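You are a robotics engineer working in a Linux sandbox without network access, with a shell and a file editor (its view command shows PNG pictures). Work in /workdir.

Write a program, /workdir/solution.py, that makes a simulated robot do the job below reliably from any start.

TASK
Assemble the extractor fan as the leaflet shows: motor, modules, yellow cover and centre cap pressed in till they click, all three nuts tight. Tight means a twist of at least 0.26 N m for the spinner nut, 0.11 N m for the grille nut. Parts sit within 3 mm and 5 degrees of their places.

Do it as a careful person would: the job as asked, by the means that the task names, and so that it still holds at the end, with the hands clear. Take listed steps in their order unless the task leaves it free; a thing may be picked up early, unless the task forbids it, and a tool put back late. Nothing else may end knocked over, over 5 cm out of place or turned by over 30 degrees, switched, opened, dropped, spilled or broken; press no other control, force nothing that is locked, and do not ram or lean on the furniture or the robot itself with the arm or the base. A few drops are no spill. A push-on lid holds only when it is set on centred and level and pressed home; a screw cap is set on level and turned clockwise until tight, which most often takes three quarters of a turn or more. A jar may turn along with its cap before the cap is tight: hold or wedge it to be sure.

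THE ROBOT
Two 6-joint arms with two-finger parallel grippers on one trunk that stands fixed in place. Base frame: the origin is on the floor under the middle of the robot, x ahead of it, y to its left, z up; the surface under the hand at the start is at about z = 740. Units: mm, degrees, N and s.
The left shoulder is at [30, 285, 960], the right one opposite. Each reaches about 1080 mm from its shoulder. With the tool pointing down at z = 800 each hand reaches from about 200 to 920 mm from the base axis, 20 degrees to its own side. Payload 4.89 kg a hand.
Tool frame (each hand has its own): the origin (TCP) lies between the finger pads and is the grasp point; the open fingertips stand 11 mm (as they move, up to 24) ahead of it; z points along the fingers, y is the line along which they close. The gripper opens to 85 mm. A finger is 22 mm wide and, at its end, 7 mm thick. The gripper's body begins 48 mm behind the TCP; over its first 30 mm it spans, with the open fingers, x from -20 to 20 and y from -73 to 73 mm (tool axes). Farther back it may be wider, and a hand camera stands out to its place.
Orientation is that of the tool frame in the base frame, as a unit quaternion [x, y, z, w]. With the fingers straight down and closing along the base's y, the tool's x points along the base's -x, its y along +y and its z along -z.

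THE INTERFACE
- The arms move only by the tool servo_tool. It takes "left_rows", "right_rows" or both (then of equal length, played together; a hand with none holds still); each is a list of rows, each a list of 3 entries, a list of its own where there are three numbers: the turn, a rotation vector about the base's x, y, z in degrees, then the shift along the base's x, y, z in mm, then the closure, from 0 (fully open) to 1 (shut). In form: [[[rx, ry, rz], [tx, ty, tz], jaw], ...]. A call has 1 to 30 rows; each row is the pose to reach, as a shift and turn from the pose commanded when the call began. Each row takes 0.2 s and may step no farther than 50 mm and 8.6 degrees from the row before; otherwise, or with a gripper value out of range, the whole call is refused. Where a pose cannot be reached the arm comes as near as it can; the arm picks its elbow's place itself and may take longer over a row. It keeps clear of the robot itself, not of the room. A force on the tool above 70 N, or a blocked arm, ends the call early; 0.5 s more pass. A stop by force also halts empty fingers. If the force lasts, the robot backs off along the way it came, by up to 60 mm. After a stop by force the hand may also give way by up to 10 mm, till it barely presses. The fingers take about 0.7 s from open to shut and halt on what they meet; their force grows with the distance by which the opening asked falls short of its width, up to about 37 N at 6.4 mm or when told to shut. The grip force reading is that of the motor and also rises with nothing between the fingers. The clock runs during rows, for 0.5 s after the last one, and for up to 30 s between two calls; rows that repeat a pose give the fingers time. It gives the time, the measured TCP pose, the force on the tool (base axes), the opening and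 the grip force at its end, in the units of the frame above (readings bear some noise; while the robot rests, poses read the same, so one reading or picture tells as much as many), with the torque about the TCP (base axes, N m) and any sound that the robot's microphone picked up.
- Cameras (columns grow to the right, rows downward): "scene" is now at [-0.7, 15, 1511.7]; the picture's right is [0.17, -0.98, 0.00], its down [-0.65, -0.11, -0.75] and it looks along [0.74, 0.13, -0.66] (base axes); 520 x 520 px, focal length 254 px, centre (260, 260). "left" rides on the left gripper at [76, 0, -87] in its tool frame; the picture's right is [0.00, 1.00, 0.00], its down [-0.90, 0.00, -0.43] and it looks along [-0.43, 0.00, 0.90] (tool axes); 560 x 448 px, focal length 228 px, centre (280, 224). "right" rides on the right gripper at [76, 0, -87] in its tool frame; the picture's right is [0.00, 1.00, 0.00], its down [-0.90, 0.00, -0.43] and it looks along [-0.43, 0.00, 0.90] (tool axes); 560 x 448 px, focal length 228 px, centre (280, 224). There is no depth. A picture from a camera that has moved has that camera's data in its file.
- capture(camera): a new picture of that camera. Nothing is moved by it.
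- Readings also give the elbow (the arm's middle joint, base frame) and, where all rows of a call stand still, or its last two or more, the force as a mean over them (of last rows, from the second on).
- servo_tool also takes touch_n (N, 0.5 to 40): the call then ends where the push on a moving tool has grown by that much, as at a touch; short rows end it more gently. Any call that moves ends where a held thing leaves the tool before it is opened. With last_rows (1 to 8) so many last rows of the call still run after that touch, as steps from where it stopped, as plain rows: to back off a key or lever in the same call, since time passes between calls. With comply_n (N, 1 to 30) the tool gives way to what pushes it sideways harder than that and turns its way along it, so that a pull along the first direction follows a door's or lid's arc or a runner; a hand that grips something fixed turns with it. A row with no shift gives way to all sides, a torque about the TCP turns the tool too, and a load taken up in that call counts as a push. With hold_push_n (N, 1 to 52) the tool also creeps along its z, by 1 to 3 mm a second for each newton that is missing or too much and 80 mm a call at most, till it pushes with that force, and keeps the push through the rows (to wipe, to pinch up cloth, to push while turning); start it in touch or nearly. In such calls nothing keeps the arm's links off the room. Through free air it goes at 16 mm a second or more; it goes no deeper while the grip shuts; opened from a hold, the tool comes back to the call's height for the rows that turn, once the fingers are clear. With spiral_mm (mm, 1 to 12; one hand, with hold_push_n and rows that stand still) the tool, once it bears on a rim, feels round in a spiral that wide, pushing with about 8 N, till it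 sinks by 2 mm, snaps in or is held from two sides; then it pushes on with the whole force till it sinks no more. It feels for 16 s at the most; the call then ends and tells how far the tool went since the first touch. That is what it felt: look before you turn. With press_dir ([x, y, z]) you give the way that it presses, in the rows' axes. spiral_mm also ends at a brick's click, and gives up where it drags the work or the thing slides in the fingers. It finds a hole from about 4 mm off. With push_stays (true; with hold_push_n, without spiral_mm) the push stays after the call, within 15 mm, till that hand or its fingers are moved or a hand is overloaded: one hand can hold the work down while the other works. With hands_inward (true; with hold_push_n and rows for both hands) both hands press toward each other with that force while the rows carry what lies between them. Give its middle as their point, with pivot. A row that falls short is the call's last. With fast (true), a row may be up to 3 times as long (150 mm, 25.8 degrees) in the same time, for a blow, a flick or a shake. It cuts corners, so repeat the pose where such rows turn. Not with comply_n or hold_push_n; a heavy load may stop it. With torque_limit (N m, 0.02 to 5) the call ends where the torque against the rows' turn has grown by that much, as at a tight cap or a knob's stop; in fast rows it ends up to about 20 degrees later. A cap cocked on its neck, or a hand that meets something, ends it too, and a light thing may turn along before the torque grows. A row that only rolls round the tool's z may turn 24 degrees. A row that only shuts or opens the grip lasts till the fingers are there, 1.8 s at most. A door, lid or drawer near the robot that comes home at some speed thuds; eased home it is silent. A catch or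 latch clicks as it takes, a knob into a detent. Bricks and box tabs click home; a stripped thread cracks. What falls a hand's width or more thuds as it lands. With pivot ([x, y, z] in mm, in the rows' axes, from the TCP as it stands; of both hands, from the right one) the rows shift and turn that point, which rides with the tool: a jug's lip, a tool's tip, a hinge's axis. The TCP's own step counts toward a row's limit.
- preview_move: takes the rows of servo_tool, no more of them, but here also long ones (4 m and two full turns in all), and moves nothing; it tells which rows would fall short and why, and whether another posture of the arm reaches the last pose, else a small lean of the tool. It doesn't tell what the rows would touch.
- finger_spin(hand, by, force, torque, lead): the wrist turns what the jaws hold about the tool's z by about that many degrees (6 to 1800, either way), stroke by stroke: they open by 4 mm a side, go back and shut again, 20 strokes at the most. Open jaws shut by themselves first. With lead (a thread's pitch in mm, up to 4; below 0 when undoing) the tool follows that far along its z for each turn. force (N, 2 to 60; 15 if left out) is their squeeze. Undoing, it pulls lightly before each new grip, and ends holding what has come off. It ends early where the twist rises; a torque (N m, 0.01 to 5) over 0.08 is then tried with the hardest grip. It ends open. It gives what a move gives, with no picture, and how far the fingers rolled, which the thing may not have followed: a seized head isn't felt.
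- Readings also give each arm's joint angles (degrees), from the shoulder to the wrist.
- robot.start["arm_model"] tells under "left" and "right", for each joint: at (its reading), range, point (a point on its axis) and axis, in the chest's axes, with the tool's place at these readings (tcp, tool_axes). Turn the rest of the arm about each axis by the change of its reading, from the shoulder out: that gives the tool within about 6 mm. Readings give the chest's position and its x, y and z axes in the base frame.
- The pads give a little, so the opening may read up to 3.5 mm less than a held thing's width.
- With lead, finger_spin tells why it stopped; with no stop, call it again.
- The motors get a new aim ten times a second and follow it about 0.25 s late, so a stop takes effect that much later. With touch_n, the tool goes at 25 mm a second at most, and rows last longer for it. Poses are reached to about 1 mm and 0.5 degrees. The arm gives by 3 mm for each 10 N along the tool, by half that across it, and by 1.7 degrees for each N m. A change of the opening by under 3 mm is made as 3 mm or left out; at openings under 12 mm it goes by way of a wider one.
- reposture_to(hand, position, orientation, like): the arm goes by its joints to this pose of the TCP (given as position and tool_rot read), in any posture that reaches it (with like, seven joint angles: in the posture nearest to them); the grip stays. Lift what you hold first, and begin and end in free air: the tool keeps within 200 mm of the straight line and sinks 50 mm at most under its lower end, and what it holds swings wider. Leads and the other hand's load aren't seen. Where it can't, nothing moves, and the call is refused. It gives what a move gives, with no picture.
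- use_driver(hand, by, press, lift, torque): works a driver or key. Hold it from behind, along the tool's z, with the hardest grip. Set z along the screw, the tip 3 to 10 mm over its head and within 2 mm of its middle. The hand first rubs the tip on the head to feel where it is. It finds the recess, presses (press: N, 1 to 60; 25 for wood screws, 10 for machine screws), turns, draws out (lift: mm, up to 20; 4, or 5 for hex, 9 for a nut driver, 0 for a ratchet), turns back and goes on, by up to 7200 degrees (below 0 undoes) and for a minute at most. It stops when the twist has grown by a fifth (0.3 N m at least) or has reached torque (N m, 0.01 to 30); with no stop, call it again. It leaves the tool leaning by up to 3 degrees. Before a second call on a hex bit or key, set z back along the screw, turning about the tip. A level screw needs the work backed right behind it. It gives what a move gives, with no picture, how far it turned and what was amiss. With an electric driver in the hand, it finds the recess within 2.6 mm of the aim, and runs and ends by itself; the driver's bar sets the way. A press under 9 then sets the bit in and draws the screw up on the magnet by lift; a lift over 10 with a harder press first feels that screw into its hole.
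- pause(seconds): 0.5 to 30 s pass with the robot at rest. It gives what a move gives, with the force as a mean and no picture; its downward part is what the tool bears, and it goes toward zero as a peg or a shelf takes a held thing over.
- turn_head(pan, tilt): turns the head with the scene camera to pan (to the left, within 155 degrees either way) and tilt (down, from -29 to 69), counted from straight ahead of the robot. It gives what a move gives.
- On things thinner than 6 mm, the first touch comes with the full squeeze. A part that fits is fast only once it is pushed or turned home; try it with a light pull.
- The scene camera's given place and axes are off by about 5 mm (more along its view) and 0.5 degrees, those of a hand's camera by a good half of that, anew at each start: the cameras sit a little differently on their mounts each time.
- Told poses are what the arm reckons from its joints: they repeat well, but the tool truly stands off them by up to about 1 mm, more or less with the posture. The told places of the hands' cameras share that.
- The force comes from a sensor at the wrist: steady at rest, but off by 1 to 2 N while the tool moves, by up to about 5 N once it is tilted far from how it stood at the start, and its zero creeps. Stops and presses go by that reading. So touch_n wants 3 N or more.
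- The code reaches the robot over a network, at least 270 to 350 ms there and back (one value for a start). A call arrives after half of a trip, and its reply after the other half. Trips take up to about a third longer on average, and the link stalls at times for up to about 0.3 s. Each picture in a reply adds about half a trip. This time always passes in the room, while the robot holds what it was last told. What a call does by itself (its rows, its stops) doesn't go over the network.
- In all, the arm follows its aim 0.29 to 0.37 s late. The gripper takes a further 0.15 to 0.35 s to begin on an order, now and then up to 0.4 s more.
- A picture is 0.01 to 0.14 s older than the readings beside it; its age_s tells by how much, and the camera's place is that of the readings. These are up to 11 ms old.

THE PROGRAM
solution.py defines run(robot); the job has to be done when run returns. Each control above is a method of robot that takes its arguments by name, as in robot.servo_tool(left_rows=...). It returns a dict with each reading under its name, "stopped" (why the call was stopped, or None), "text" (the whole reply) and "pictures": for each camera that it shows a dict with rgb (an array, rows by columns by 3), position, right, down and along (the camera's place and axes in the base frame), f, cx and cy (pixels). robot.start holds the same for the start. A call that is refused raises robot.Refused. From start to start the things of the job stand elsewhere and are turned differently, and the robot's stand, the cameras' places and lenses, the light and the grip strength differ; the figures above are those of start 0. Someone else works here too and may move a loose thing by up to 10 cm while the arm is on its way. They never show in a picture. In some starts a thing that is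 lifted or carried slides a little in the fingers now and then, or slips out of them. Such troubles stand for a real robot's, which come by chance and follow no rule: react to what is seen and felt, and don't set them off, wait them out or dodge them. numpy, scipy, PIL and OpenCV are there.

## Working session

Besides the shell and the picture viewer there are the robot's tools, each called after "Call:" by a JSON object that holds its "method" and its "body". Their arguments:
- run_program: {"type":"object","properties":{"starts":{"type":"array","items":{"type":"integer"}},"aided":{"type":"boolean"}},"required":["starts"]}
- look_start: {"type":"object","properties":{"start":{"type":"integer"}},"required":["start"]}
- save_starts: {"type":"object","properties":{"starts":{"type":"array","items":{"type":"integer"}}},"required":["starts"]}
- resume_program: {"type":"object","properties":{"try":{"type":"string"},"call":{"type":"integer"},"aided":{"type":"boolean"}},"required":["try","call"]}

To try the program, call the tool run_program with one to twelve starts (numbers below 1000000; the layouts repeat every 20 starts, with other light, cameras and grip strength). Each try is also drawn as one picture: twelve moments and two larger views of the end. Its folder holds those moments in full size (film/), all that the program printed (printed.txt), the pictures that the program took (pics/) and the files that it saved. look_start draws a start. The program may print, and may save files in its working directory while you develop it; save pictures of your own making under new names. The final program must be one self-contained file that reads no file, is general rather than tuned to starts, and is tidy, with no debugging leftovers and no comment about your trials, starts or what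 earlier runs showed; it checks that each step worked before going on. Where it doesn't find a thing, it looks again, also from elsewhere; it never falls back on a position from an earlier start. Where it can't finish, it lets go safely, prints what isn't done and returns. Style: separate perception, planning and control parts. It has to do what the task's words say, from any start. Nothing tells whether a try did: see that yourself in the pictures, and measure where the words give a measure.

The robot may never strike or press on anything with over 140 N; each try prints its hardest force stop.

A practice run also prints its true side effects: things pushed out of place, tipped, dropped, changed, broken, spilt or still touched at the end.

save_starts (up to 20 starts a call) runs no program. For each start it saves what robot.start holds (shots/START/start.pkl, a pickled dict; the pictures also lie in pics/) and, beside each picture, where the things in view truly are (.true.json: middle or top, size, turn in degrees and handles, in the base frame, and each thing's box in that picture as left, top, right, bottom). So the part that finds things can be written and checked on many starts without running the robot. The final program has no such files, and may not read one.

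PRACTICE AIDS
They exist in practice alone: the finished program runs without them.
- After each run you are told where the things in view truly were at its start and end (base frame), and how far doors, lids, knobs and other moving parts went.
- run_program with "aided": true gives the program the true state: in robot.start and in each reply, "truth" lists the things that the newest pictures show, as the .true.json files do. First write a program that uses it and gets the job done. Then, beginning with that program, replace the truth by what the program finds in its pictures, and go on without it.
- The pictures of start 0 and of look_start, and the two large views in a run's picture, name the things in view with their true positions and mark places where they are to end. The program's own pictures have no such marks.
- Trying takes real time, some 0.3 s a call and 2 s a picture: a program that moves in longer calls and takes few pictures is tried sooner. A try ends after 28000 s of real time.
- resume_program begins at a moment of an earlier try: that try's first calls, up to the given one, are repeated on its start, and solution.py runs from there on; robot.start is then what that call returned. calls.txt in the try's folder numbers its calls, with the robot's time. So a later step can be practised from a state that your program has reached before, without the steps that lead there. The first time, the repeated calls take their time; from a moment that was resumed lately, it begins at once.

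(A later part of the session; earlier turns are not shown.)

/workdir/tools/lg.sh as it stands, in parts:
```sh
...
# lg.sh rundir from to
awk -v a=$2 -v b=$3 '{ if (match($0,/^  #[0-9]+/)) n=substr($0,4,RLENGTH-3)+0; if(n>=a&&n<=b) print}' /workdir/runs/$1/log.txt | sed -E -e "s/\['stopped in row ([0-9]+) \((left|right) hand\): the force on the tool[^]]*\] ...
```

Call:
{"method": "run_program", "body": {"starts": [48,56,39,41,42,43,45,30], "aided": true}}

```text
start 48: the program ran to its end; ended at 682 s after 244 calls; force stops 0; side effects: none; picture: runs/027_start48/film.png
truly, at the start (base frame, mm): fan housing middle [518.0, 44.0, 802.0], turned -154.0 degrees; fan impeller middle [677.0, -218.0, 760.0], turned -90.0 degrees; motor capacitor middle [555.0, -350.0, 760.0], turned -90.0 degrees; insect screen middle [510.0, 320.0, 753.0], turned -90.0 degrees; front grille middle [675.0, 320.0, 778.0], turned -90.0 degrees; fan motor middle [690.0, -375.0, 782.0], turned -90.0 degrees; spinner nut middle [615.0, -385.0, 750.0], turned -90.0 degrees; timer module middle [565.0, -200.0, 756.0], turned -90.0 degrees; humidity sensor middle [553.0, -265.0, 756.0], turned -90.0 degrees; terminal cover middle [490.0, -215.0, 752.0], turned -90.0 degrees; grille nut middle [490.0, -305.0, 750.0], turned -90.0 degrees; grille nut middle [490.0, -380.0, 750.0], turned -90.0 degrees; centre cap middle [641.0, -311.0, 750.0], turned 46.0 degrees; module tray middle [595.0, -290.0, 745.0], turned -90.0 degrees; green parts tray middle [615.0, 320.0, 745.0], turned -90.0 degrees; fan leaflet middle [879.0, -28.0, 873.0], turned -93.0 degrees
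truly, at the end (base frame, mm): fan housing middle [517.0, 43.0, 802.0], turned -154.0 degrees; fan impeller middle [516.0, 45.0, 816.0], turned -78.0 degrees; motor capacitor middle [490.0, -41.0, 822.0], turned 161.0 degrees; insect screen middle [510.0, 320.0, 753.0], turned -90.0 degrees; front grille middle [675.0, 320.0, 778.0], turned -90.0 degrees; fan motor middle [517.0, 43.0, 804.0], turned -78.0 degrees; spinner nut middle [517.0, 43.0, 839.0], turned 132.0 degrees; timer module middle [540.0, 128.0, 818.0], turned -153.0 degrees; humidity sensor middle [433.0, 73.0, 818.0], turned -63.0 degrees; terminal cover middle [527.0, -326.0, 752.0], turned 142.0 degrees; grille nut middle [490.0, -305.0, 750.0], turned -90.0 degrees; grille nut middle [490.0, -380.0, 750.0], turned -90.0 degrees; centre cap middle [641.0, -311.0, 750.0], turned 46.0 degrees; green parts tray middle [615.0, 320.0, 745.0], turned -90.0 degrees; module tray middle [595.0, -290.0, 745.0], turned -90.0 degrees
SPILL spinner nut [([629.0, -360.0, 755.0], 90)]
Trying the spinner nut again: spilt.
Trying the spinner nut again: the fingers did not close on its middle.
SPILL terminal cover [([527.0, -326.0, 752.0], 180)]
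Trying the terminal cover again: spilt.
Trying the terminal cover again: the fingers came down on something.
Trying the terminal cover again: the fingers came down on something.
Trying the terminal cover again: the fingers came down on something.
Trying the terminal cover again: the fingers came down on something.
Trying the terminal cover again: the fingers came down on something.
Trying the terminal cover again: the fingers came down on something.
Trying the terminal cover again: the fingers came down on something.
Stopped: the terminal cover could not be fitted. Not done: terminal cover, insect screen, grille, grille nut, grille nut, centre cap.
END t 681.6 cpu 110

start 56: the program ran to its end; ended at 526 s after 198 calls; force stops 0; side effects: none; picture: runs/027_start56/film.png
truly, at the start (base frame, mm): fan housing middle [776.0, -7.0, 802.0], turned -170.0 degrees; fan impeller middle [883.0, -237.0, 760.0], turned -93.0 degrees; motor capacitor middle [754.0, -362.0, 760.0], turned -93.0 degrees; insect screen middle [738.0, 370.0, 753.0], turned -96.0 degrees; front grille middle [902.0, 353.0, 778.0], turned -96.0 degrees; fan motor middle [888.0, -394.0, 782.0], turned -93.0 degrees; spinner nut middle [812.0, -400.0, 750.0], turned -93.0 degrees; timer module middle [772.0, -213.0, 756.0], turned -93.0 degrees; humidity sensor middle [757.0, -277.0, 756.0], turned -93.0 degrees; terminal cover middle [697.0, -224.0, 752.0], turned -93.0 degrees; grille nut middle [692.0, -314.0, 750.0], turned -93.0 degrees; grille nut middle [688.0, -389.0, 750.0], turned -93.0 degrees; centre cap middle [816.0, -325.0, 750.0], turned -93.0 degrees; module tray middle [797.0, -304.0, 745.0], turned -93.0 degrees
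truly, at the end (base frame, mm): fan housing middle [776.0, -7.0, 802.0], turned -171.0 degrees; fan impeller middle [776.0, -6.0, 816.0], turned -84.0 degrees; insect screen middle [738.0, 370.0, 753.0], turned -96.0 degrees; front grille middle [902.0, 353.0, 778.0], turned -96.0 degrees; fan motor middle [776.0, -7.0, 804.0], turned -86.0 degrees; spinner nut middle [776.0, -7.0, 839.0], turned -104.0 degrees; timer module middle [823.0, 68.0, 818.0], turned -171.0 degrees; humidity sensor middle [705.0, 47.0, 818.0], turned -81.0 degrees; terminal cover middle [672.0, -344.0, 752.0], turned 96.0 degrees; grille nut middle [693.0, -314.0, 750.0], turned -93.0 degrees; grille nut middle [692.0, -398.0, 750.0], turned -84.0 degrees; centre cap middle [816.0, -325.0, 750.0], turned -93.0 degrees
Trying the motor again: the right hand could not be tilted.
SPILL terminal cover [([672.0, -344.0, 752.0], 180)]
Trying the terminal cover again: spilt.
Trying the terminal cover again: the fingers came down on something.
Trying the terminal cover again: the fingers came down on something.
Trying the terminal cover again: the fingers came down on something.
Trying the terminal cover again: the fingers came down on something.
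Trying the terminal cover again: the fingers came down on something.
Trying the terminal cover again: the fingers came down on something.
Trying the terminal cover again: the fingers came down on something.
Stopped: the terminal cover could not be fitted. Not done: terminal cover, insect screen, grille, grille nut, grille nut, centre cap.
END t 525.6 cpu 98

start 39: the program ran to its end; ended at 775 s after 296 calls; force stops 0; side effects: none; picture: runs/027_start39/film.png
truly, at the start (base frame, mm): fan housing middle [784.0, 69.0, 802.0], turned 117.0 degrees; fan impeller middle [877.0, -169.0, 760.0], turned -90.0 degrees; motor capacitor middle [755.0, -300.0, 760.0], turned -90.0 degrees; insect screen middle [710.0, 370.0, 753.0], turned -90.0 degrees; front grille middle [875.0, 370.0, 778.0], turned -90.0 degrees; fan motor middle [890.0, -325.0, 782.0], turned -90.0 degrees; spinner nut middle [815.0, -335.0, 750.0], turned -90.0 degrees; timer module middle [765.0, -150.0, 756.0], turned -90.0 degrees; humidity sensor middle [753.0, -215.0, 756.0], turned -90.0 degrees; terminal cover middle [690.0, -165.0, 752.0], turned -90.0 degrees; grille nut middle [690.0, -255.0, 750.0], turned -90.0 degrees; grille nut middle [690.0, -330.0, 750.0], turned -90.0 degrees; centre cap middle [815.0, -260.0, 750.0], turned -90.0 degrees; green parts tray middle [815.0, 370.0, 745.0], turned -90.0 degrees; module tray middle [795.0, -240.0, 745.0], turned -90.0 degrees
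truly, at the end (base frame, mm): fan housing middle [785.0, 70.0, 802.0], turned 117.0 degrees; fan impeller middle [785.0, 71.0, 816.0], turned -76.0 degrees; motor capacitor middle [770.0, -277.0, 760.0], turned -30.0 degrees; insect screen middle [710.0, 370.0, 753.0], turned -90.0 degrees; front grille middle [875.0, 370.0, 778.0], turned -90.0 degrees; fan motor middle [785.0, 70.0, 804.0], turned -77.0 degrees; spinner nut middle [785.0, 70.0, 839.0], turned -91.0 degrees; timer module middle [870.0, 48.0, 818.0], turned 117.0 degrees; humidity sensor middle [813.0, 154.0, 818.0], turned -152.0 degrees; terminal cover middle [690.0, -165.0, 752.0], turned -90.0 degrees; grille nut middle [690.0, -255.0, 750.0], turned -90.0 degrees; grille nut middle [690.0, -330.0, 750.0], turned -90.0 degrees; centre cap middle [815.0, -260.0, 750.0], turned -90.0 degrees
Trying the motor again: the right hand could not be tilted.
SPILL capacitor [([770.0, -277.0, 760.0], 180)]
Trying the capacitor again: spilt.
Stopped: the capacitor was not found. Not done: capacitor, terminal cover, insect screen, grille, grille nut, grille nut, centre cap.
END t 774.9 cpu 184

start 41: the program ran to its end; ended at 506 s after 186 calls; force stops 0; side effects: none; picture: runs/027_start41/film.png
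truly, at the start (base frame, mm): fan housing middle [669.0, 61.0, 802.0], turned 9.0 degrees; fan impeller middle [827.0, -161.0, 760.0], turned -88.0 degrees; motor capacitor middle [711.0, -297.0, 760.0], turned -88.0 degrees; insect screen middle [686.0, 429.0, 753.0], turned -100.0 degrees; front grille middle [848.0, 401.0, 778.0], turned -100.0 degrees; fan motor middle [847.0, -317.0, 782.0], turned -88.0 degrees; spinner nut middle [772.0, -330.0, 750.0], turned -88.0 degrees; timer module middle [715.0, -147.0, 756.0], turned -88.0 degrees; humidity sensor middle [705.0, -212.0, 756.0], turned -88.0 degrees; terminal cover middle [640.0, -165.0, 752.0], turned -88.0 degrees; grille nut middle [644.0, -255.0, 750.0], turned -88.0 degrees; grille nut middle [647.0, -330.0, 750.0], turned -88.0 degrees; centre cap middle [769.0, -255.0, 750.0], turned -88.0 degrees; module tray middle [748.0, -236.0, 745.0], turned -88.0 degrees
truly, at the end (base frame, mm): fan housing middle [668.0, 60.0, 802.0], turned 5.0 degrees; fan impeller middle [667.0, 61.0, 816.0], turned -83.0 degrees; motor capacitor middle [654.0, -202.0, 755.0], turned 150.0 degrees; insect screen middle [686.0, 429.0, 753.0], turned -100.0 degrees; front grille middle [848.0, 401.0, 778.0], turned -100.0 degrees; fan motor middle [668.0, 60.0, 804.0], turned -81.0 degrees; spinner nut middle [668.0, 60.0, 839.0], turned -105.0 degrees; timer module middle [615.0, -11.0, 818.0], turned 5.0 degrees; humidity sensor middle [735.0, 1.0, 818.0], turned 94.0 degrees; terminal cover middle [638.0, -164.0, 752.0], turned -92.0 degrees; grille nut middle [644.0, -255.0, 750.0], turned -88.0 degrees; grille nut middle [647.0, -330.0, 750.0], turned -88.0 degrees; centre cap middle [771.0, -272.0, 750.0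], turned -90.0 degrees; green parts tray middle [789.0, 411.0, 745.0], turned -100.0 degrees; module tray middle [748.0, -236.0, 745.0], turned -88.0 degrees
Trying the timer again: the right hand did not get where it was sent.
SPILL capacitor [([654.0, -202.0, 755.0], 90)]
Trying the capacitor again: spilt.
Trying the capacitor again: the fingers came down on something.
Trying the capacitor again: the fingers came down on something.
Trying the capacitor again: the fingers came down on something.
Trying the capacitor again: the fingers came down on something.
Trying the capacitor again: the fingers came down on something.
Trying the capacitor again: the fingers came down on something.
Trying the capacitor again: the fingers came down on something.
Stopped: the capacitor could not be fitted. Not done: capacitor, terminal cover, insect screen, grille, grille nut, grille nut, centre cap.
END t 506.3 cpu 75

start 42: the program ran to its end; ended at 1243 s after 468 calls; force stops 0; side effects: none; picture: runs/027_start42/film.png
truly, at the start (base frame, mm): fan housing middle [650.0, 85.0, 802.0], turned 65.0 degrees; fan impeller middle [776.0, -196.0, 760.0], turned -93.0 degrees; motor capacitor middle [647.0, -320.0, 760.0], turned -93.0 degrees; insect screen middle [610.0, 370.0, 753.0], turned -90.0 degrees; front grille middle [775.0, 370.0, 778.0], turned -90.0 degrees; fan motor middle [781.0, -353.0, 782.0], turned -93.0 degrees; spinner nut middle [705.0, -359.0, 750.0], turned -93.0 degrees; timer module middle [666.0, -171.0, 756.0], turned -93.0 degrees; humidity sensor middle [650.0, -235.0, 756.0], turned -93.0 degrees; terminal cover middle [590.0, -182.0, 752.0], turned -93.0 degrees; grille nut middle [585.0, -272.0, 750.0], turned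 -93.0 degrees; grille nut middle [581.0, -347.0, 750.0], turned -93.0 degrees; centre cap middle [709.0, -284.0, 750.0], turned -93.0 degrees; module tray middle [690.0, -263.0, 745.0], turned -93.0 degrees; green parts tray middle [715.0, 370.0, 745.0], turned -90.0 degrees; yellow t-shirt middle [983.0, -355.0, 776.0], its own corners (two of the hem, then the upper outer ends) [[904.0, -360.0, 745.0], [976.0, -352.0, 745.0], [1033.0, -454.0, 745.0], [928.0, -279.0, 745.0]], the middle of its top edge [1067.0, -378.0, 749.0], 21% lying open
truly, at the end (base frame, mm): fan housing middle [651.0, 84.0, 802.0], turned 65.0 degrees; fan impeller middle [650.0, 85.0, 816.0], turned -68.0 degrees; motor capacitor middle [619.0, 168.0, 822.0], turned 16.0 degrees; insect screen middle [651.0, 84.0, 835.0], turned -111.0 degrees; front grille middle [651.0, 84.0, 836.0], turned 64.0 degrees; fan motor middle [651.0, 84.0, 804.0], turned -68.0 degrees; spinner nut middle [651.0, 84.0, 839.0], turned 151.0 degrees; humidity sensor middle [735.0, 113.0, 818.0], turned -25.0 degrees; terminal cover middle [568.0, 73.0, 815.0], turned 65.0 degrees; grille nut middle [687.0, -303.0, 756.0], turned 40.0 degrees; centre cap middle [714.0, -280.0, 750.0], turned -93.0 degrees; green parts tray middle [715.0, 370.0, 745.0], turned -90.0 degrees; module tray middle [690.0, -263.0, 745.0], turned -93.0 degrees
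SPILL spinner nut [([590.0, -477.0, 751.0], 90)]
Trying the spinner nut again: spilt.
SPILL humidity sensor [([757.0, -384.0, 755.0], 90)]
Trying the humidity sensor again: spilt.
Trying the humidity sensor again: the humidity sensor slipped out of the fingers.
SPILL grille nut [([687.0, -303.0, 756.0], 90), ([581.0, -347.0, 750.0], 0)]
Trying the grille nut again: spilt.
Trying the grille nut again: the grille nut slipped out of the fingers.
Trying the grille nut again: the fingers came down on something.
Trying the grille nut again: the fingers came down on something.
Trying the grille nut again: the fingers came down on something.
Trying the grille nut again: the fingers came down on something.
Trying the grille nut again: the fingers came down on something.
Trying the grille nut again: the fingers came down on something.
Trying the grille nut again: the fingers came down on something.
Trying the grille nut again: the fingers came down on something.
Stopped: the grille nut could not be fitted. Not done: grille nut, centre cap.
END t 1243.3 cpu 136

start 43: the program ran to its end; ended at 1562 s after 589 calls; force stops 0; side effects: none; picture: runs/027_start43/film.png
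truly, at the start (base frame, mm): fan housing middle [580.0, 49.0, 802.0], turned -24.0 degrees; fan impeller middle [713.0, -233.0, 760.0], turned -92.0 degrees; motor capacitor middle [586.0, -360.0, 760.0], turned -92.0 degrees; insect screen middle [560.0, 320.0, 753.0], turned -90.0 degrees; front grille middle [725.0, 320.0, 778.0], turned -90.0 degrees; fan motor middle [720.0, -390.0, 782.0], turned -92.0 degrees; spinner nut middle [645.0, -397.0, 750.0], turned -92.0 degrees; timer module middle [601.0, -211.0, 756.0], turned -92.0 degrees; humidity sensor middle [606.0, -269.0, 756.0], turned -79.0 degrees; terminal cover middle [526.0, -223.0, 752.0], turned -92.0 degrees; grille nut middle [523.0, -313.0, 750.0], turned -92.0 degrees; grille nut middle [520.0, -388.0, 750.0], turned -92.0 degrees; centre cap middle [647.0, -322.0, 750.0], turned -92.0 degrees; module tray middle [628.0, -302.0, 745.0], turned -92.0 degrees; green parts tray middle [665.0, 320.0, 745.0], turned -90.0 degrees; yellow t-shirt middle [933.0, -406.0, 776.0], its own corners (two of the hem, then the upper outer ends) [[854.0, -410.0, 745.0], [926.0, -402.0, 745.0], [982.0, -504.0, 745.0], [878.0, -329.0, 745.0]], the middle of its top edge [1017.0, -429.0, 749.0], 21% lying open
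truly, at the end (base frame, mm): fan housing middle [580.0, 49.0, 802.0], turned -30.0 degrees; fan impeller middle [580.0, 50.0, 816.0], turned -74.0 degrees; insect screen middle [580.0, 49.0, 835.0], turned -116.0 degrees; front grille middle [580.0, 48.0, 836.0], turned -30.0 degrees; fan motor middle [580.0, 49.0, 804.0], turned -75.0 degrees; grille nut middle [643.0, 13.0, 857.0], turned -146.0 degrees; grille nut middle [517.0, 85.0, 857.0], turned -120.0 degrees; centre cap middle [580.0, 48.0, 870.0], turned 16.0 degrees; module tray middle [628.0, -302.0, 745.0], turned -92.0 degrees; green parts tray middle [665.0, 320.0, 745.0], turned -90.0 degrees
SPILL humidity sensor [([652.0, -188.0, 755.0], 90)]
Trying the humidity sensor again: spilt.
SPILL capacitor [([580.0, -370.0, 755.0], 90)]
Trying the capacitor again: spilt.
SPILL grille nut [([643.0, 13.0, 857.0], 0), ([498.0, -493.0, 746.0], 0)]
Trying the grille nut again: spilt.
SPILL centre cap [([651.0, -325.0, 750.0], 180)]
Trying the centre cap again: spilt.
The fan is assembled.
END t 1561.5 cpu 163

start 45: the program ran to its end; ended at 1148 s after 404 calls; force stops 0; side effects: none; picture: runs/027_start45/film.png
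truly, at the start (base frame, mm): fan housing middle [711.0, 104.0, 802.0], turned -90.0 degrees; fan impeller middle [835.0, -189.0, 760.0], turned -90.0 degrees; motor capacitor middle [713.0, -321.0, 760.0], turned -90.0 degrees; insect screen middle [660.0, 370.0, 753.0], turned -90.0 degrees; front grille middle [825.0, 370.0, 778.0], turned -90.0 degrees; fan motor middle [848.0, -346.0, 782.0], turned -90.0 degrees; spinner nut middle [773.0, -356.0, 750.0], turned -90.0 degrees; timer module middle [723.0, -171.0, 756.0], turned -90.0 degrees; humidity sensor middle [705.0, -227.0, 756.0], turned -72.0 degrees; terminal cover middle [648.0, -186.0, 752.0], turned -90.0 degrees; grille nut middle [648.0, -276.0, 750.0], turned -90.0 degrees; grille nut middle [648.0, -351.0, 750.0], turned -90.0 degrees; centre cap middle [773.0, -281.0, 750.0], turned -90.0 degrees; module tray middle [753.0, -261.0, 745.0], turned -90.0 degrees
truly, at the end (base frame, mm): fan housing middle [711.0, 101.0, 802.0], turned -97.0 degrees; fan impeller middle [711.0, 103.0, 816.0], turned -80.0 degrees; insect screen middle [711.0, 102.0, 835.0], turned -108.0 degrees; front grille middle [711.0, 102.0, 836.0], turned -97.0 degrees; timer module middle [652.0, 167.0, 818.0], turned -97.0 degrees; terminal cover middle [786.0, 138.0, 815.0], turned -97.0 degrees; grille nut middle [460.0, -1.0, 746.0], turned 168.0 degrees; centre cap middle [773.0, -281.0, 750.0], turned -90.0 degrees; green parts tray middle [765.0, 370.0, 745.0], turned -90.0 degrees; module tray middle [753.0, -261.0, 745.0], turned -90.0 degrees
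SPILL humidity sensor [([737.0, -234.0, 755.0], 90)]
Trying the humidity sensor again: spilt.
Trying the humidity sensor again: the housing was not where it had been seen.
SPILL grille nut []
Trying the grille nut again: spilt.
Stopped: the grille nut did not tighten. Not done: grille nut, centre cap.
END t 1147.7 cpu 124

start 30: the program ran to its end; ended at 736 s after 284 calls; force stops 0; side effects: xf nut0 on the floor; picture: runs/027_start30/film.png
truly, at the start (base frame, mm): fan housing middle [619.0, -7.0, 802.0], turned -74.0 degrees; fan impeller middle [720.0, -253.0, 760.0], turned -87.0 degrees; motor capacitor middle [606.0, -391.0, 760.0], turned -87.0 degrees; insect screen middle [555.0, 291.0, 753.0], turned -94.0 degrees; front grille middle [720.0, 280.0, 778.0], turned -94.0 degrees; fan motor middle [742.0, -408.0, 782.0], turned -87.0 degrees; spinner nut middle [668.0, -422.0, 750.0], turned -87.0 degrees; timer module middle [607.0, -241.0, 756.0], turned -87.0 degrees; humidity sensor middle [599.0, -306.0, 756.0], turned -87.0 degrees; terminal cover middle [533.0, -260.0, 752.0], turned -87.0 degrees; grille nut middle [539.0, -350.0, 750.0], turned -87.0 degrees; grille nut middle [543.0, -425.0, 750.0], turned -87.0 degrees; centre cap middle [664.0, -347.0, 750.0], turned -87.0 degrees; module tray middle [642.0, -329.0, 745.0], turned -87.0 degrees; green parts tray middle [660.0, 284.0, 745.0], turned -94.0 degrees; fan leaflet middle [916.0, -79.0, 873.0], turned -89.0 degrees
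truly, at the end (base frame, mm): fan housing middle [620.0, -7.0, 802.0], turned -74.0 degrees; fan impeller middle [619.0, -6.0, 816.0], turned -71.0 degrees; insect screen middle [619.0, -7.0, 835.0], turned -117.0 degrees; front grille middle [620.0, -7.0, 836.0], turned -74.0 degrees; terminal cover middle [675.0, 55.0, 815.0], turned -74.0 degrees; grille nut middle [640.0, -77.0, 857.0], turned 175.0 degrees; centre cap middle [664.0, -347.0, 750.0], turned -87.0 degrees; module tray middle [642.0, -329.0, 745.0], turned -87.0 degrees; green parts tray middle [660.0, 284.0, 745.0], turned -94.0 degrees
SPILL spinner nut [([659.0, -442.0, 750.0], 0)]
Trying the spinner nut again: spilt.
Trying the spinner nut again: the fingers came down on something.
SPILL timer [([586.0, -277.0, 756.0], 0)]
Trying the timer again: spilt.
SPILL grille nut [([543.0, -425.0, 750.0], 0)]
Trying the grille nut again: spilt.
Stopped: the grille nut was not found. Not done: grille nut, centre cap.
END t 735.6 cpu 106
```

```bash
cd /workdir; for r in 48 56 39 41 42 45; do echo == $r; grep -n -E "^(SPILL|Trying|Stopped|STEP|  SETUP)" runs/027_start$r/log.txt | awk -F: '{print $1":"substr($2,1,50)}' | tr '\n' '|' | cut -c1-900; echo; done; awk '/^SPILL grille/{f=1} f' runs/027_start45/log.txt | grep -v "^  #.*torque_limit" | sed -E "s/ t=[0-9.]+//; s/, /,/g" | cut -c1-200 | head -70
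```

```text
== 48
5:STEP motor t=6.0 call 3|37:STEP impeller t=83.4 call 26|56:STEP spinner nut t=112.9 call 38|70:SPILL spinner nut [([629.0, -360.0, 755.0], 90)]|71:Trying the spinner nut again|89:Trying the spinner nut again|102:  SETUP spinner nut (0, -90) [267.   0. 740.  90.]|130:  SETUP spinner nut (0, 180) [267.  -0. 740.  -0.]|193:STEP humidity sensor t=450.5 call 150|218:STEP timer t=490.6 call 168|241:STEP capacitor t=526.5 call 184|264:STEP terminal cover t=563.6 call 200|278:SPILL terminal cover [([527.0, -326.0, 752.0], 180|279:Trying the terminal cover again|290:Trying the terminal cover again|296:Trying the terminal cover again|302:Trying the terminal cover again|308:Trying the terminal cover again|314:Trying the terminal cover again|320:Trying the terminal cover again|326:Trying the terminal cover again|328:Stopped|

== 56
5:STEP motor t=5.5 call 3|33:Trying the motor again|59:STEP impeller t=123.9 call 43|78:STEP spinner nut t=150.8 call 55|117:STEP humidity sensor t=258.0 call 87|140:STEP timer t=291.8 call 103|187:STEP capacitor t=386.3 call 139|211:STEP terminal cover t=424.6 call 156|225:SPILL terminal cover [([672.0, -344.0, 752.0], 180|226:Trying the terminal cover again|234:Trying the terminal cover again|240:Trying the terminal cover again|246:Trying the terminal cover again|252:Trying the terminal cover again|258:Trying the terminal cover again|264:Trying the terminal cover again|270:Trying the terminal cover again|272:Stopped|

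== 39
5:STEP motor t=6.5 call 3|33:Trying the motor again|59:STEP impeller t=127.0 call 43|79:STEP spinner nut t=156.8 call 56|118:STEP humidity sensor t=265.2 call 88|165:STEP timer t=358.8 call 124|211:STEP capacitor t=437.1 call 158|226:SPILL capacitor [([770.0, -277.0, 760.0], 180)]|227:Trying the capacitor again|414:Stopped|

== 41
5:STEP motor t=5.0 call 3|37:STEP impeller t=79.2 call 26|59:STEP spinner nut t=110.4 call 40|98:STEP humidity sensor t=220.0 call 72|125:STEP timer t=260.6 call 90|137:Trying the timer again|158:  SETUP timer (0, -90) [417.   0. 740.  90.]|195:STEP capacitor t=408.9 call 144|209:SPILL capacitor [([654.0, -202.0, 755.0], 90)]|210:Trying the capacitor again|218:Trying the capacitor again|224:Trying the capacitor again|230:Trying the capacitor again|236:Trying the capacitor again|242:Trying the capacitor again|248:Trying the capacitor again|254:Trying the capacitor again|256:Stopped|

== 42
5:STEP motor t=5.7 call 3|37:STEP impeller t=80.3 call 26|56:STEP spinner nut t=108.1 call 38|70:SPILL spinner nut [([590.0, -477.0, 751.0], 90)]|71:Trying the spinner nut again|92:  SETUP spinner nut (0, -90) [400.   0. 740.  90.]|155:STEP humidity sensor t=344.8 call 118|170:SPILL humidity sensor [([757.0, -384.0, 755.0], 90|171:Trying the humidity sensor again|186:  SETUP humidity sensor (0, 180) [400.   0. 740.  |197:Trying the humidity sensor again|201:  SETUP humidity sensor (0, 180) [400.  -2. 740.  |220:  SETUP humidity sensor (0, 180) [ 399.   -5.  740|239:  SETUP humidity sensor (0, 180) [ 399.   -4.  740|258:  SETUP humidity sensor (0, 180) [ 398.   -5.  740|277:  SETUP humidity sensor (0, 180) [ 399.   -6.  740|296:  SETUP humidity sensor (0, 180) [ 400.   -7.  740|315:  SETUP humidity sensor (0, 180) [ 400.   -9.  740|334:  SETUP humidity sensor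 (0, 180) [ 401.  -10.  740|37

== 45
5:STEP motor t=5.4 call 3|37:STEP impeller t=79.1 call 26|56:STEP spinner nut t=107.2 call 38|95:STEP humidity sensor t=214.3 call 70|109:SPILL humidity sensor [([737.0, -234.0, 755.0], 90|110:Trying the humidity sensor again|129:  SETUP humidity sensor (0, 180) [462.   0. 740.  |157:Trying the humidity sensor again|172:  SETUP humidity sensor (0, 180) [ 461.   -0.  740|191:  SETUP humidity sensor (0, 180) [ 460.   -0.  740|221:  SETUP humidity sensor (0, 180) [ 460.    0.  740|260:STEP timer t=595.6 call 202|283:STEP capacitor t=632.8 call 218|307:STEP terminal cover t=670.4 call 235|333:STEP insect screen t=711.7 call 254|355:STEP grille t=745.0 call 268|372:STEP grille nut t=773.7 call 280|408:STEP grille nut t=876.4 call 311|422:SPILL grille nut []|423:Trying the grille nut again|462:  SETUP grille nut (0, 180) [462.   0. 740.  90.]|522:Stopped|

SPILL grille nut []
Trying the grille nut again: spilt.
  #323 r n=9 p=[756.8,-227.0,974.9] y=0 F=[-0.3,-1.0,0.3] Tz=0.0 g=85.1/0   | sing[711,104,740,-97,0]
  #324 look right grille nut
  EYES survey 0.9s [('e cap',772,-281,744,-1,0.68)]
  #325 r n=5 p=[672.6,-227.0,974.7] y=30 F=[0.7,-0.3,0.5] Tz=-0.02 g=85.1/0   | sing[711,104,740,-97,0]
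  #326 look right grille nut
  EYES survey 0.9s [('e nut*',611,-227,744,-180,0.51),('e cap',773,-282,744,0,0.85)]
  #327 r n=9 p=[782.3,-107.1,974.4] y=-30 F=[-0.1,-0.8,0.8] Tz=0.0 g=85.1/0   |  nut[703,31,851,147,0] sing[711,104,740,-97,0]
  #328 look right grille nut
  EYES survey 0.8s [('e cap',772,-281,744,0,0.87)]
  #329 r n=9 p=[611.1,-226.7,814.1] y=1 F=[0.3,-0.6,0.9] Tz=0.01 g=38.9/0   |  nut[703,31,851,147,0] sing[711,104,740,-97,0]
  #330 look right grille nut
  EYES part 0.7s None
  #331 r n=8 p=[782.9,-347.5,975.5] y=30 F=[0.3,-0.3,0.3] Tz=-0.02 g=85.1/0   | sing[711,104,740,-97,0]
  #332 look right grille nut
  EYES survey 0.8s [('e cap',773,-281,744,0,0.8)]
  #333 r n=8 p=[542.3,-146.8,974.7] y=0 F=[0.2,-0.6,0.4] Tz=0.01 g=85.1/0   | sing[711,104,740,-97,0]
  #334 look right grille nut
  EYES survey 0.8s []
  #335 r n=7 p=[542.6,103.7,975.3] y=0 F=[0.6,-1.2,0.9] Tz=-0.01 g=85.1/0   |  nut[552,-517,740,-30,180] sing[711,104,740,-97,0]
  #336 look right grille nut
  EYES survey 1.1s []
  #337 r n=12 p=[542.4,-347.7,974.8] y=0 F=[0.8,-0.4,0.3] Tz=0.0 g=85.1/0   |  nut[703,31,851,147,0] sing[711,104,740,-97,0]
  #338 look right grille nut
  EYES survey 0.8s [('e nut',550,-515,740,0,0.63),('e nut*',551,-517,740,0,0.62)]
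  #339 r n=8 p=[549.6,-514.8,799.7] y=0 F=[0.8,0.0,0.9] Tz=-0.01 g=39.1/0   |  nut[552,-517,740,-30,180] sing[711,104,740,-97,0]
  #340 look right grille nut
  EYES part 0.5s ((0,180),180,[551.7,-517.7,740.0,-0.7],'err',[-0.3,-0.7,0.0,0.0],0.54)
  #341 r n=2 p=[552.3,-517.4,799.8] y=0 F=[0.6,-0.2,0.4] Tz=-0.02 g=39.1/0   |  nut[552,-517,740,-30,180] sing[711,104,740,-97,0]
  #342 look right grille nut
  EYES part 0.6s ((0,180),180,[552.1,-517.4,740.0,-0.8],'err',[0.1,-0.4,0.0,0.0],0.46)
  #343 r n=8 p=[551.9,-517.3,766.9] y=0 F=[-0.2,-0.7,1.1] Tz=0.0 g=39.1/0 {'touch_n': 5.0}  |  nut[552,-517,740,-30,180] sing[711,104,740,-97,0]
  #344 r n=1 p=[551.9,-517.3,766.9] y=0 F=[0.3,-0.9,1.0] Tz=0.0 g=23.2/43   |  nut[551,-517,740,-30,180] sing[711,104,740,-97,0]
  #345 look right grille nut
  EYES hold 0.1s ('axis',0,'hold',[0.2,0.0,-26.9,-0.8],'seen-hold',[0.2,-0.0,0.0,0.0],'true-hold',[-1.1,0.3,0.0,180.0])
  #346 r n=19 p=[461.9,0.0,801.9] y=91 F=[0.6,-0.6,1.1] Tz=0.0 g=23.2/43   |  nut[461,0,775,61,180] sing[711,104,740,-97,0]
  #347 r n=10 p=[462.2,-0.4,766.8] y=91 F=[0.0,-0.3,1.7] Tz=0.01 g=23.2/43 {'touch_n': 4.0} ['stopped in row 10 (right hand): the force on the tool change..far along as the tool got'] |  nut[462,0,740
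  #348 r n=3 p=[462.2,-0.4,766.7] y=91 F=[0.2,-0.5,1.0] Tz=0.01 g=37.3/0   |
  #349 r n=4 p=[461.9,-0.5,919.9] y=91 F=[0.0,-0.6,0.0] Tz=-0.03 g=37.3/0   |
  SETUP grille nut (0,180) [462.   0. 740.  90.]
  #350 r n=12 p=[462.2,-0.2,800.1] y=-0 F=[0.1,-0.7,0.8] Tz=0.01 g=40.5/0   |
  #351 look right grille nut
  EYES part 0.5s ('up',None,[460.4,-1.0,740.0,0.5],'err',None,0.51)
  #352 r n=13 p=[429.3,-429.6,990.5] y=-0 F=[0.2,-0.3,0.2] Tz=-0.01 g=85.1/0   |
  #353 l n=14 p=[460.0,-1.2,800.1] y=0 F=[-0.3,-1.3,-0.5] Tz=0.03 g=39.6/0   |
  #354 look left grille nut
  EYES part 0.5s ('up',None,[459.3,-1.2,740.0,-0.2],'err',None,0.55)
  #355 l n=8 p=[460.0,-1.5,766.8] y=0 F=[-0.3,-1.3,-0.3] Tz=0.02 g=39.6/0 {'touch_n': 5.0}  |
  #356 l n=1 p=[459.0,-1.5,767.0] y=0 F=[-0.2,-1.4,-0.6] Tz=0.02 g=23.2/43   |  nut[462,-1,740,60,180] sing[711,104,740,-97,0]
  #357 look left grille nut
  EYES hold 0.1s ('axis',0,'hold',[0.3,0.0,-27.0,0.5],'seen-hold',[-0.5,-0.0,0.0,0.0],'true-hold',[2.7,0.5,0.0,180.0])
  #358 l n=15 p=[721.6,174.8,905.3] y=82 F=[-0.5,-1.2,-0.7] Tz=0.02 g=23.2/43   |  nut[722,178,878,142,180] sing[711,104,740,-97,0]
  #359 look left grille nut
  EYES hold 0.1s ('axis',2,'hold',[0.3,0.0,-27.0,0.5],'seen-hold',[0.0,-0.0,-0.1,0.0],'true-hold',[2.9,0.0,-0.3,180.0])
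  EYES housing 0.3s ([711.8,104.1,740.0,-97.2],'err',[0.8,0.1,-0.2],0.61)
  #360 l n=14 p=[720.8,175.9,891.1] y=82 F=[-0.2,-1.4,0.6] Tz=0.03 g=23.2/43 {'touch_n': 4.0} ['stopped in row 8 (left hand): the force on the tool changed ..far along as the tool got'] |  nut[721,179
  #361 l n=4 p=[720.8,175.8,891.1] y=82 F=[-0.3,-1.5,0.6] Tz=0.03 g=23.2/43 {'touch_n': 6.0} ['stopped in row 3 (left hand): the force on the tool changed ..far along as the tool got'] |  nut[721,179,
  #362 l n=4 p=[720.8,175.8,891.0] y=82 F=[-1.2,-1.3,6.0] Tz=0.02 g=23.2/43 {'hold_push_n': 7.0}  |  nut[721,179,864,142,180] sing[711,104,740,-97,0]
  #363 look left grille nut
  EYES hold 0.1s ('axis',2,'hold',[0.3,0.0,-27.0,0.5],'seen-hold',[0.0,-0.0,-0.2,0.0],'true-hold',[2.9,0.2,0.0,180.0])
  #364 l n=1 p=[720.8,175.9,904.5] y=82 F=[0.0,-1.3,-1.4] Tz=0.02 g=23.2/42   |  nut[721,179,878,142,180] sing[711,104,740,-97,0]
  #365 l n=2 p=[720.8,175.9,904.5] y=82 F=[-0.2,-1.4,-1.1] Tz=0.02 g=23.2/42   |  nut[721,179,878,142,180] sing[711,104,740,-97,0]
  #366 look left grille nut
  EYES hold 0.2s ('axis',2,'hold',[0.3,0.0,-27.0,0.5],'seen-hold',[-0.0,0.0,-0.2,0.0],'true-hold',[2.8,0.2,0.5,180.0])
  EYES housing 0.5s ([711.4,103.9,740.0,-97.3],'err',[0.4,-0.1,-0.3],0.66)
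  #367 l n=14 p=[720.7,175.9,891.3] y=82 F=[-0.2,-1.6,0.2] Tz=0.03 g=23.2/42 {'touch_n': 4.0} ['stopped in row 8 (left hand): the force on the tool changed ..far along as the tool got'] |  nut[721,179
  #368 l n=4 p=[720.7,175.8,891.3] y=82 F=[-0.3,-1.7,0.5] Tz=0.03 g=23.2/43 {'touch_n': 6.0} ['stopped in row 3 (left hand): the force on the tool changed ..far along as the tool got'] |  nut[721,179,
  #369 l n=4 p=[720.8,175.8,891.2] y=82 F=[-1.7,-1.0,8.0] Tz=0.03 g=23.2/43 {'hold_push_n': 7.0}  |  nut[721,179,864,142,180] sing[711,104,740,-97,0]
  #370 look left grille nut
```

```bash
cd /workdir; sed -n 140,172p runs/027_start45/log.txt | sed -E "s/ t=[0-9.]+//; s/, /,/g" | cut -c1-170; echo; grep -E "SETUP|EYES part|Trying" runs/027_start42/log.txt | sed -n 8,40p | sed -E "s/, /,/g"| cut -c1-150; echo; awk '/^SPILL capa/{f=1} f' runs/027_start39/log.txt | grep -E "EYES|look" | sed -E "s/, /,/g" | cut -c1-260 | head -24
```

```text
  #105 r n=3 p=[461.0,17.4,762.9] y=90 F=[-4.3,-4.0,0.0] Tz=0.58 g=35.6/0   | nsor[461,1,740,90,90] sing[711,104,740,-96,0]
  #106 r n=2 p=[461.2,17.3,827.0] y=90 F=[-4.5,-3.5,-0.5] Tz=0.59 g=35.6/0   | nsor[461,1,740,90,90] sing[711,104,740,-96,0]
  #107 r n=10 p=[461.3,17.2,827.0] y=90 F=[-0.7,0.1,-0.1] Tz=-0.01 g=35.6/0   | nsor[461,1,740,90,90] sing[711,104,740,-96,0]
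  #108 r n=14 p=[429.1,-429.9,989.4] y=-0 F=[-0.4,0.4,-0.6] Tz=0.01 g=85.1/0   | nsor[461,1,740,90,90] sing[711,104,740,-96,0]
  #109 l n=13 p=[711.3,103.0,920.2] y=100 F=[0.2,-0.3,0.0] Tz=0.01 g=85.1/0   | nsor[461,1,740,90,90] sing[711,104,740,-96,0]
  #110 look left humidity sensor
  #111 l n=29 p=[711.7,103.3,919.8] y=-130 F=[-0.1,-0.8,0.3] Tz=0.0 g=85.1/0   | nsor[461,1,740,90,90] sing[711,104,740,-96,0]
  #112 look left humidity sensor
  #113 l n=15 p=[711.8,103.5,920.3] y=-15 F=[0.2,-0.3,-0.1] Tz=0.0 g=85.1/0   | nsor[461,1,740,90,90] sing[711,104,740,-96,0]
  #114 look left humidity sensor
  #115 l n=3 p=[711.6,103.3,975.0] y=-15 F=[0.6,-0.7,-0.7] Tz=0.01 g=85.1/0   | nsor[461,1,740,90,90] sing[711,104,740,-96,0]
  #116 look left humidity sensor
  EYES calibrate 11.8s (None,[76.1,1.0,-87.4])
  #117 l n=11 p=[429.7,429.9,989.6] y=-0 F=[-0.1,-1.0,-0.7] Tz=0.02 g=85.1/0   | nsor[461,1,740,90,90] sing[711,104,740,-96,0]
  #118 r n=13 p=[669.6,30.5,989.2] y=-0 F=[-0.3,-0.5,0.3] Tz=0.01 g=85.1/0   | nsor[461,1,740,90,90] sing[711,104,740,-96,0]
  #119 look right humidity sensor
  EYES housing 0.4s ([710.7,103.3,740.0,-96.6],'err',[-0.3,-0.7,-0.6],0.62)
Trying the humidity sensor again: the housing was not where it had been seen.
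  #120 r n=13 p=[431.1,-430.2,989.8] y=0 F=[-0.1,0.0,-0.1] Tz=-0.01 g=85.1/0   | nsor[461,1,740,90,90] sing[711,104,740,-96,0]
  #121 l n=13 p=[711.0,102.8,919.9] y=100 F=[0.0,-0.4,-0.6] Tz=0.02 g=85.1/0   | nsor[461,1,740,90,90] sing[711,104,740,-96,0]
  #122 look left humidity sensor
  #123 l n=29 p=[711.2,103.9,920.4] y=-130 F=[0.0,-0.5,0.1] Tz=0.0 g=85.1/0   | nsor[461,1,740,90,90] sing[711,104,740,-96,0]
  #124 look left humidity sensor
  #125 l n=15 p=[711.0,103.8,920.1] y=-15 F=[0.3,-0.7,0.0] Tz=0.0 g=85.1/0   | nsor[461,1,740,90,90] sing[711,104,740,-96,0]
  #126 look left humidity sensor
  #127 l n=3 p=[710.1,103.7,975.0] y=-15 F=[-0.1,-0.4,-0.5] Tz=-0.01 g=85.1/0   | nsor[461,1,740,90,90] sing[711,104,740,-96,0]
  #128 look left humidity sensor
  EYES calibrate 9.8s ([710.7,104.0,740.0,-96.8],[77.4,-3.1,-84.5])
  #129 l n=17 p=[461.3,-0.1,811.5] y=90 F=[0.4,-0.7,0.2] Tz=0.0 g=37.5/0   | nsor[461,1,740,90,90] sing[711,104,740,-96,0]
  #130 look left humidity sensor
  EYES part 1.7s ((0,180),90,[460.5,-0.2,740.0,-181.2],'err',[-0.5,-1.2,0.0,-1.2],0.6)
  #131 l n=14 p=[429.9,430.3,989.5] y=0 F=[0.4,-0.8,-0.1] Tz=0.01 g=85.1/0   | nsor[461,1,740,90,90] sing[711,104,740,-96,0]
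  SETUP humidity sensor (0,180) [ 461.   -0.  740. -181.]

  EYES part 1.6s ('up',0,[397.3,-0.4,740.0,-0.0],'err',[-0.7,-0.4,0.0,0.0],0.86)
  EYES part 1.0s ('up',0,[650.4,-235.2,744.0,-93.3],'err',[0.4,-0.2,0.0,-0.3],0.75)
Trying the humidity sensor again: spilt.
  EYES part 1.7s ((0,180),90,[756.2,-383.5,744.0,-175.6],'err',[-0.8,0.5,0.0,-0.6],0.9)
  SETUP humidity sensor (0,180) [400.   0. 740.  90.]
  EYES part 1.9s ((0,180),90,[399.6,-1.6,740.0,-180.0],'err',[-0.4,-0.6,0.0,-0.0],0.67)
Trying the humidity sensor again: the humidity sensor slipped out of the fingers.
  SETUP humidity sensor (0,180) [400.  -2. 740.  90.]
  EYES part 1.5s ((0,180),180,[400.4,-2.7,740.0,-180.0],'err',[-0.6,0.3,0.0,0.0],0.81)
  EYES part 1.6s ((0,180),90,[399.2,-4.5,740.0,-180.7],'err',[-0.8,-1.5,0.0,-0.7],0.65)
  SETUP humidity sensor (0,180) [ 399.   -5.  740. -181.]
  EYES part 1.2s ((0,180),90,[399.4,-1.9,740.0,-179.5],'err',[-0.6,1.1,0.0,0.5],0.61)
  EYES part 1.2s ((0,180),90,[398.7,-4.0,740.0,-180.2],'err',[-1.3,-1.0,0.0,-0.2],0.9)
  SETUP humidity sensor (0,180) [ 399.   -4.  740. -180.]
  EYES part 1.3s ((0,180),90,[399.4,-3.2,740.0,-181.1],'err',[-0.6,-0.2,0.0,-1.1],0.81)
  EYES part 1.7s ((0,180),90,[398.4,-4.7,740.0,-179.8],'err',[-0.6,-0.7,0.0,0.2],0.85)
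  SETUP humidity sensor (0,180) [ 398.   -5.  740. -180.]
  EYES part 1.8s ((0,180),90,[399.2,-4.1,740.0,-179.7],'err',[0.2,-0.1,0.0,0.3],0.95)
  EYES part 1.6s ((0,180),90,[398.8,-6.2,740.0,-180.2],'err',[-1.2,-0.2,0.0,-0.2],0.91)
  SETUP humidity sensor (0,180) [ 399.   -6.  740. -180.]
  EYES part 1.8s ((0,180),90,[399.3,-5.6,740.0,-180.3],'err',[-0.7,0.4,0.0,-0.3],0.92)
  EYES part 1.7s ((0,180),90,[399.6,-7.1,740.0,-180.1],'err',[-1.4,-0.1,0.0,-0.1],0.84)
  SETUP humidity sensor (0,180) [ 400.   -7.  740. -180.]
  EYES part 1.7s ((0,180),90,[400.3,-6.7,740.0,-180.6],'err',[-0.7,0.3,0.0,-0.6],0.86)
  EYES part 1.5s ((0,180),None,[400.0,-9.1,740.0,-179.9],'err',None,0.89)
  SETUP humidity sensor (0,180) [ 400.   -9.  740. -180.]
  EYES part 1.2s ((0,180),None,[401.2,-8.7,740.0,-179.4],'err',None,0.75)
  EYES part 1.1s ((0,180),90,[401.1,-10.1,740.0,-180.5],'err',[-0.9,-1.1,0.0,-0.5],0.63)
  SETUP humidity sensor (0,180) [ 401.  -10.  740. -180.]
  EYES part 1.7s ((0,180),90,[401.6,-7.3,740.0,-180.0],'err',[-0.4,1.7,0.0,0.0],0.62)
  EYES part 1.4s ('up',0,[401.0,-10.4,740.0,-180.6],'err',[-0.0,-0.4,0.0,-0.6],0.83)
  EYES part 1.3s ('up',0,[666.0,-170.3,744.0,-93.6],'err',[0.0,0.7,0.0,-0.6],0.86)
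  EYES part 1.0s ('up',0,[647.3,-320.0,744.0,1.2],'err',[0.3,-0.0,0.0,0.0],0.9)

  #172 look right capacitor
  EYES survey 3.8s [('cover',691,-164,744,-90,0.73),('e nut',690,-254,744,0,0.73),('e nut',690,-329,744,-1,0.69),('e nut',769,-278,744,0,0.47),('citor*',769,-278,744,0,0.57),('citor',769,-276,744,0,0.52),('e cap',815,-261,744,0,0.83)]
  #174 look right capacitor
  EYES survey 3.8s [('cover',691,-165,744,-90,0.9),('e nut',690,-330,744,-1,0.86),('e nut',690,-255,744,0,0.8),('citor*',770,-278,744,0,0.71),('e cap',815,-261,744,0,0.82)]
  #176 look right capacitor
  EYES part 1.7s ((0,180),180,[691.1,-257.4,744.0,-1.4],'err',[-78.9,19.6,0.0,0.0],0.75)
  #178 look right capacitor
  EYES part 1.6s ('up',180,[770.7,-278.5,744.0,0.1],'err',[0.7,-1.5,0.0,0.0],0.55)
  #180 look right capacitor
  EYES survey 3.8s [('cover',690,-164,744,-90,0.83),('e nut',689,-328,744,0,0.65),('e nut',690,-253,744,0,0.55),('citor*',769,-276,744,0,0.6),('citor',769,-277,744,0,0.54),('e cap',814,-260,744,0,0.85)]
  #182 look right capacitor
  EYES part 1.5s ((0,180),180,[691.1,-257.1,744.0,-1.0],'err',[-78.9,19.9,0.0,0.0],0.76)
  #184 look right capacitor
  EYES part 1.2s ('up',180,[770.3,-278.7,744.0,0.1],'err',[0.3,-1.7,0.0,0.0],0.57)
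  #186 look right capacitor
  EYES part 2.0s ((0,180),180,[691.2,-257.3,744.0,0.1],'err',[-78.8,19.7,0.0,0.0],0.77)
  #188 look right capacitor
  EYES part 1.8s ('up',180,[770.2,-278.9,744.0,0.2],'err',[0.2,-1.9,0.0,0.0],0.56)
  #190 look right capacitor
  EYES part 1.9s ((0,180),180,[691.2,-257.5,744.0,0.5],'err',[-78.8,19.5,0.0,0.0],0.77)
  #192 look right capacitor
  EYES part 1.7s ('up',180,[770.8,-278.5,744.0,0.7],'err',[0.8,-1.5,0.0,0.0],0.51)
  #194 look right capacitor
  EYES part 2.0s ((0,180),180,[691.0,-257.3,744.0,0.5],'err',[-79.0,19.7,0.0,0.0],0.78)
```

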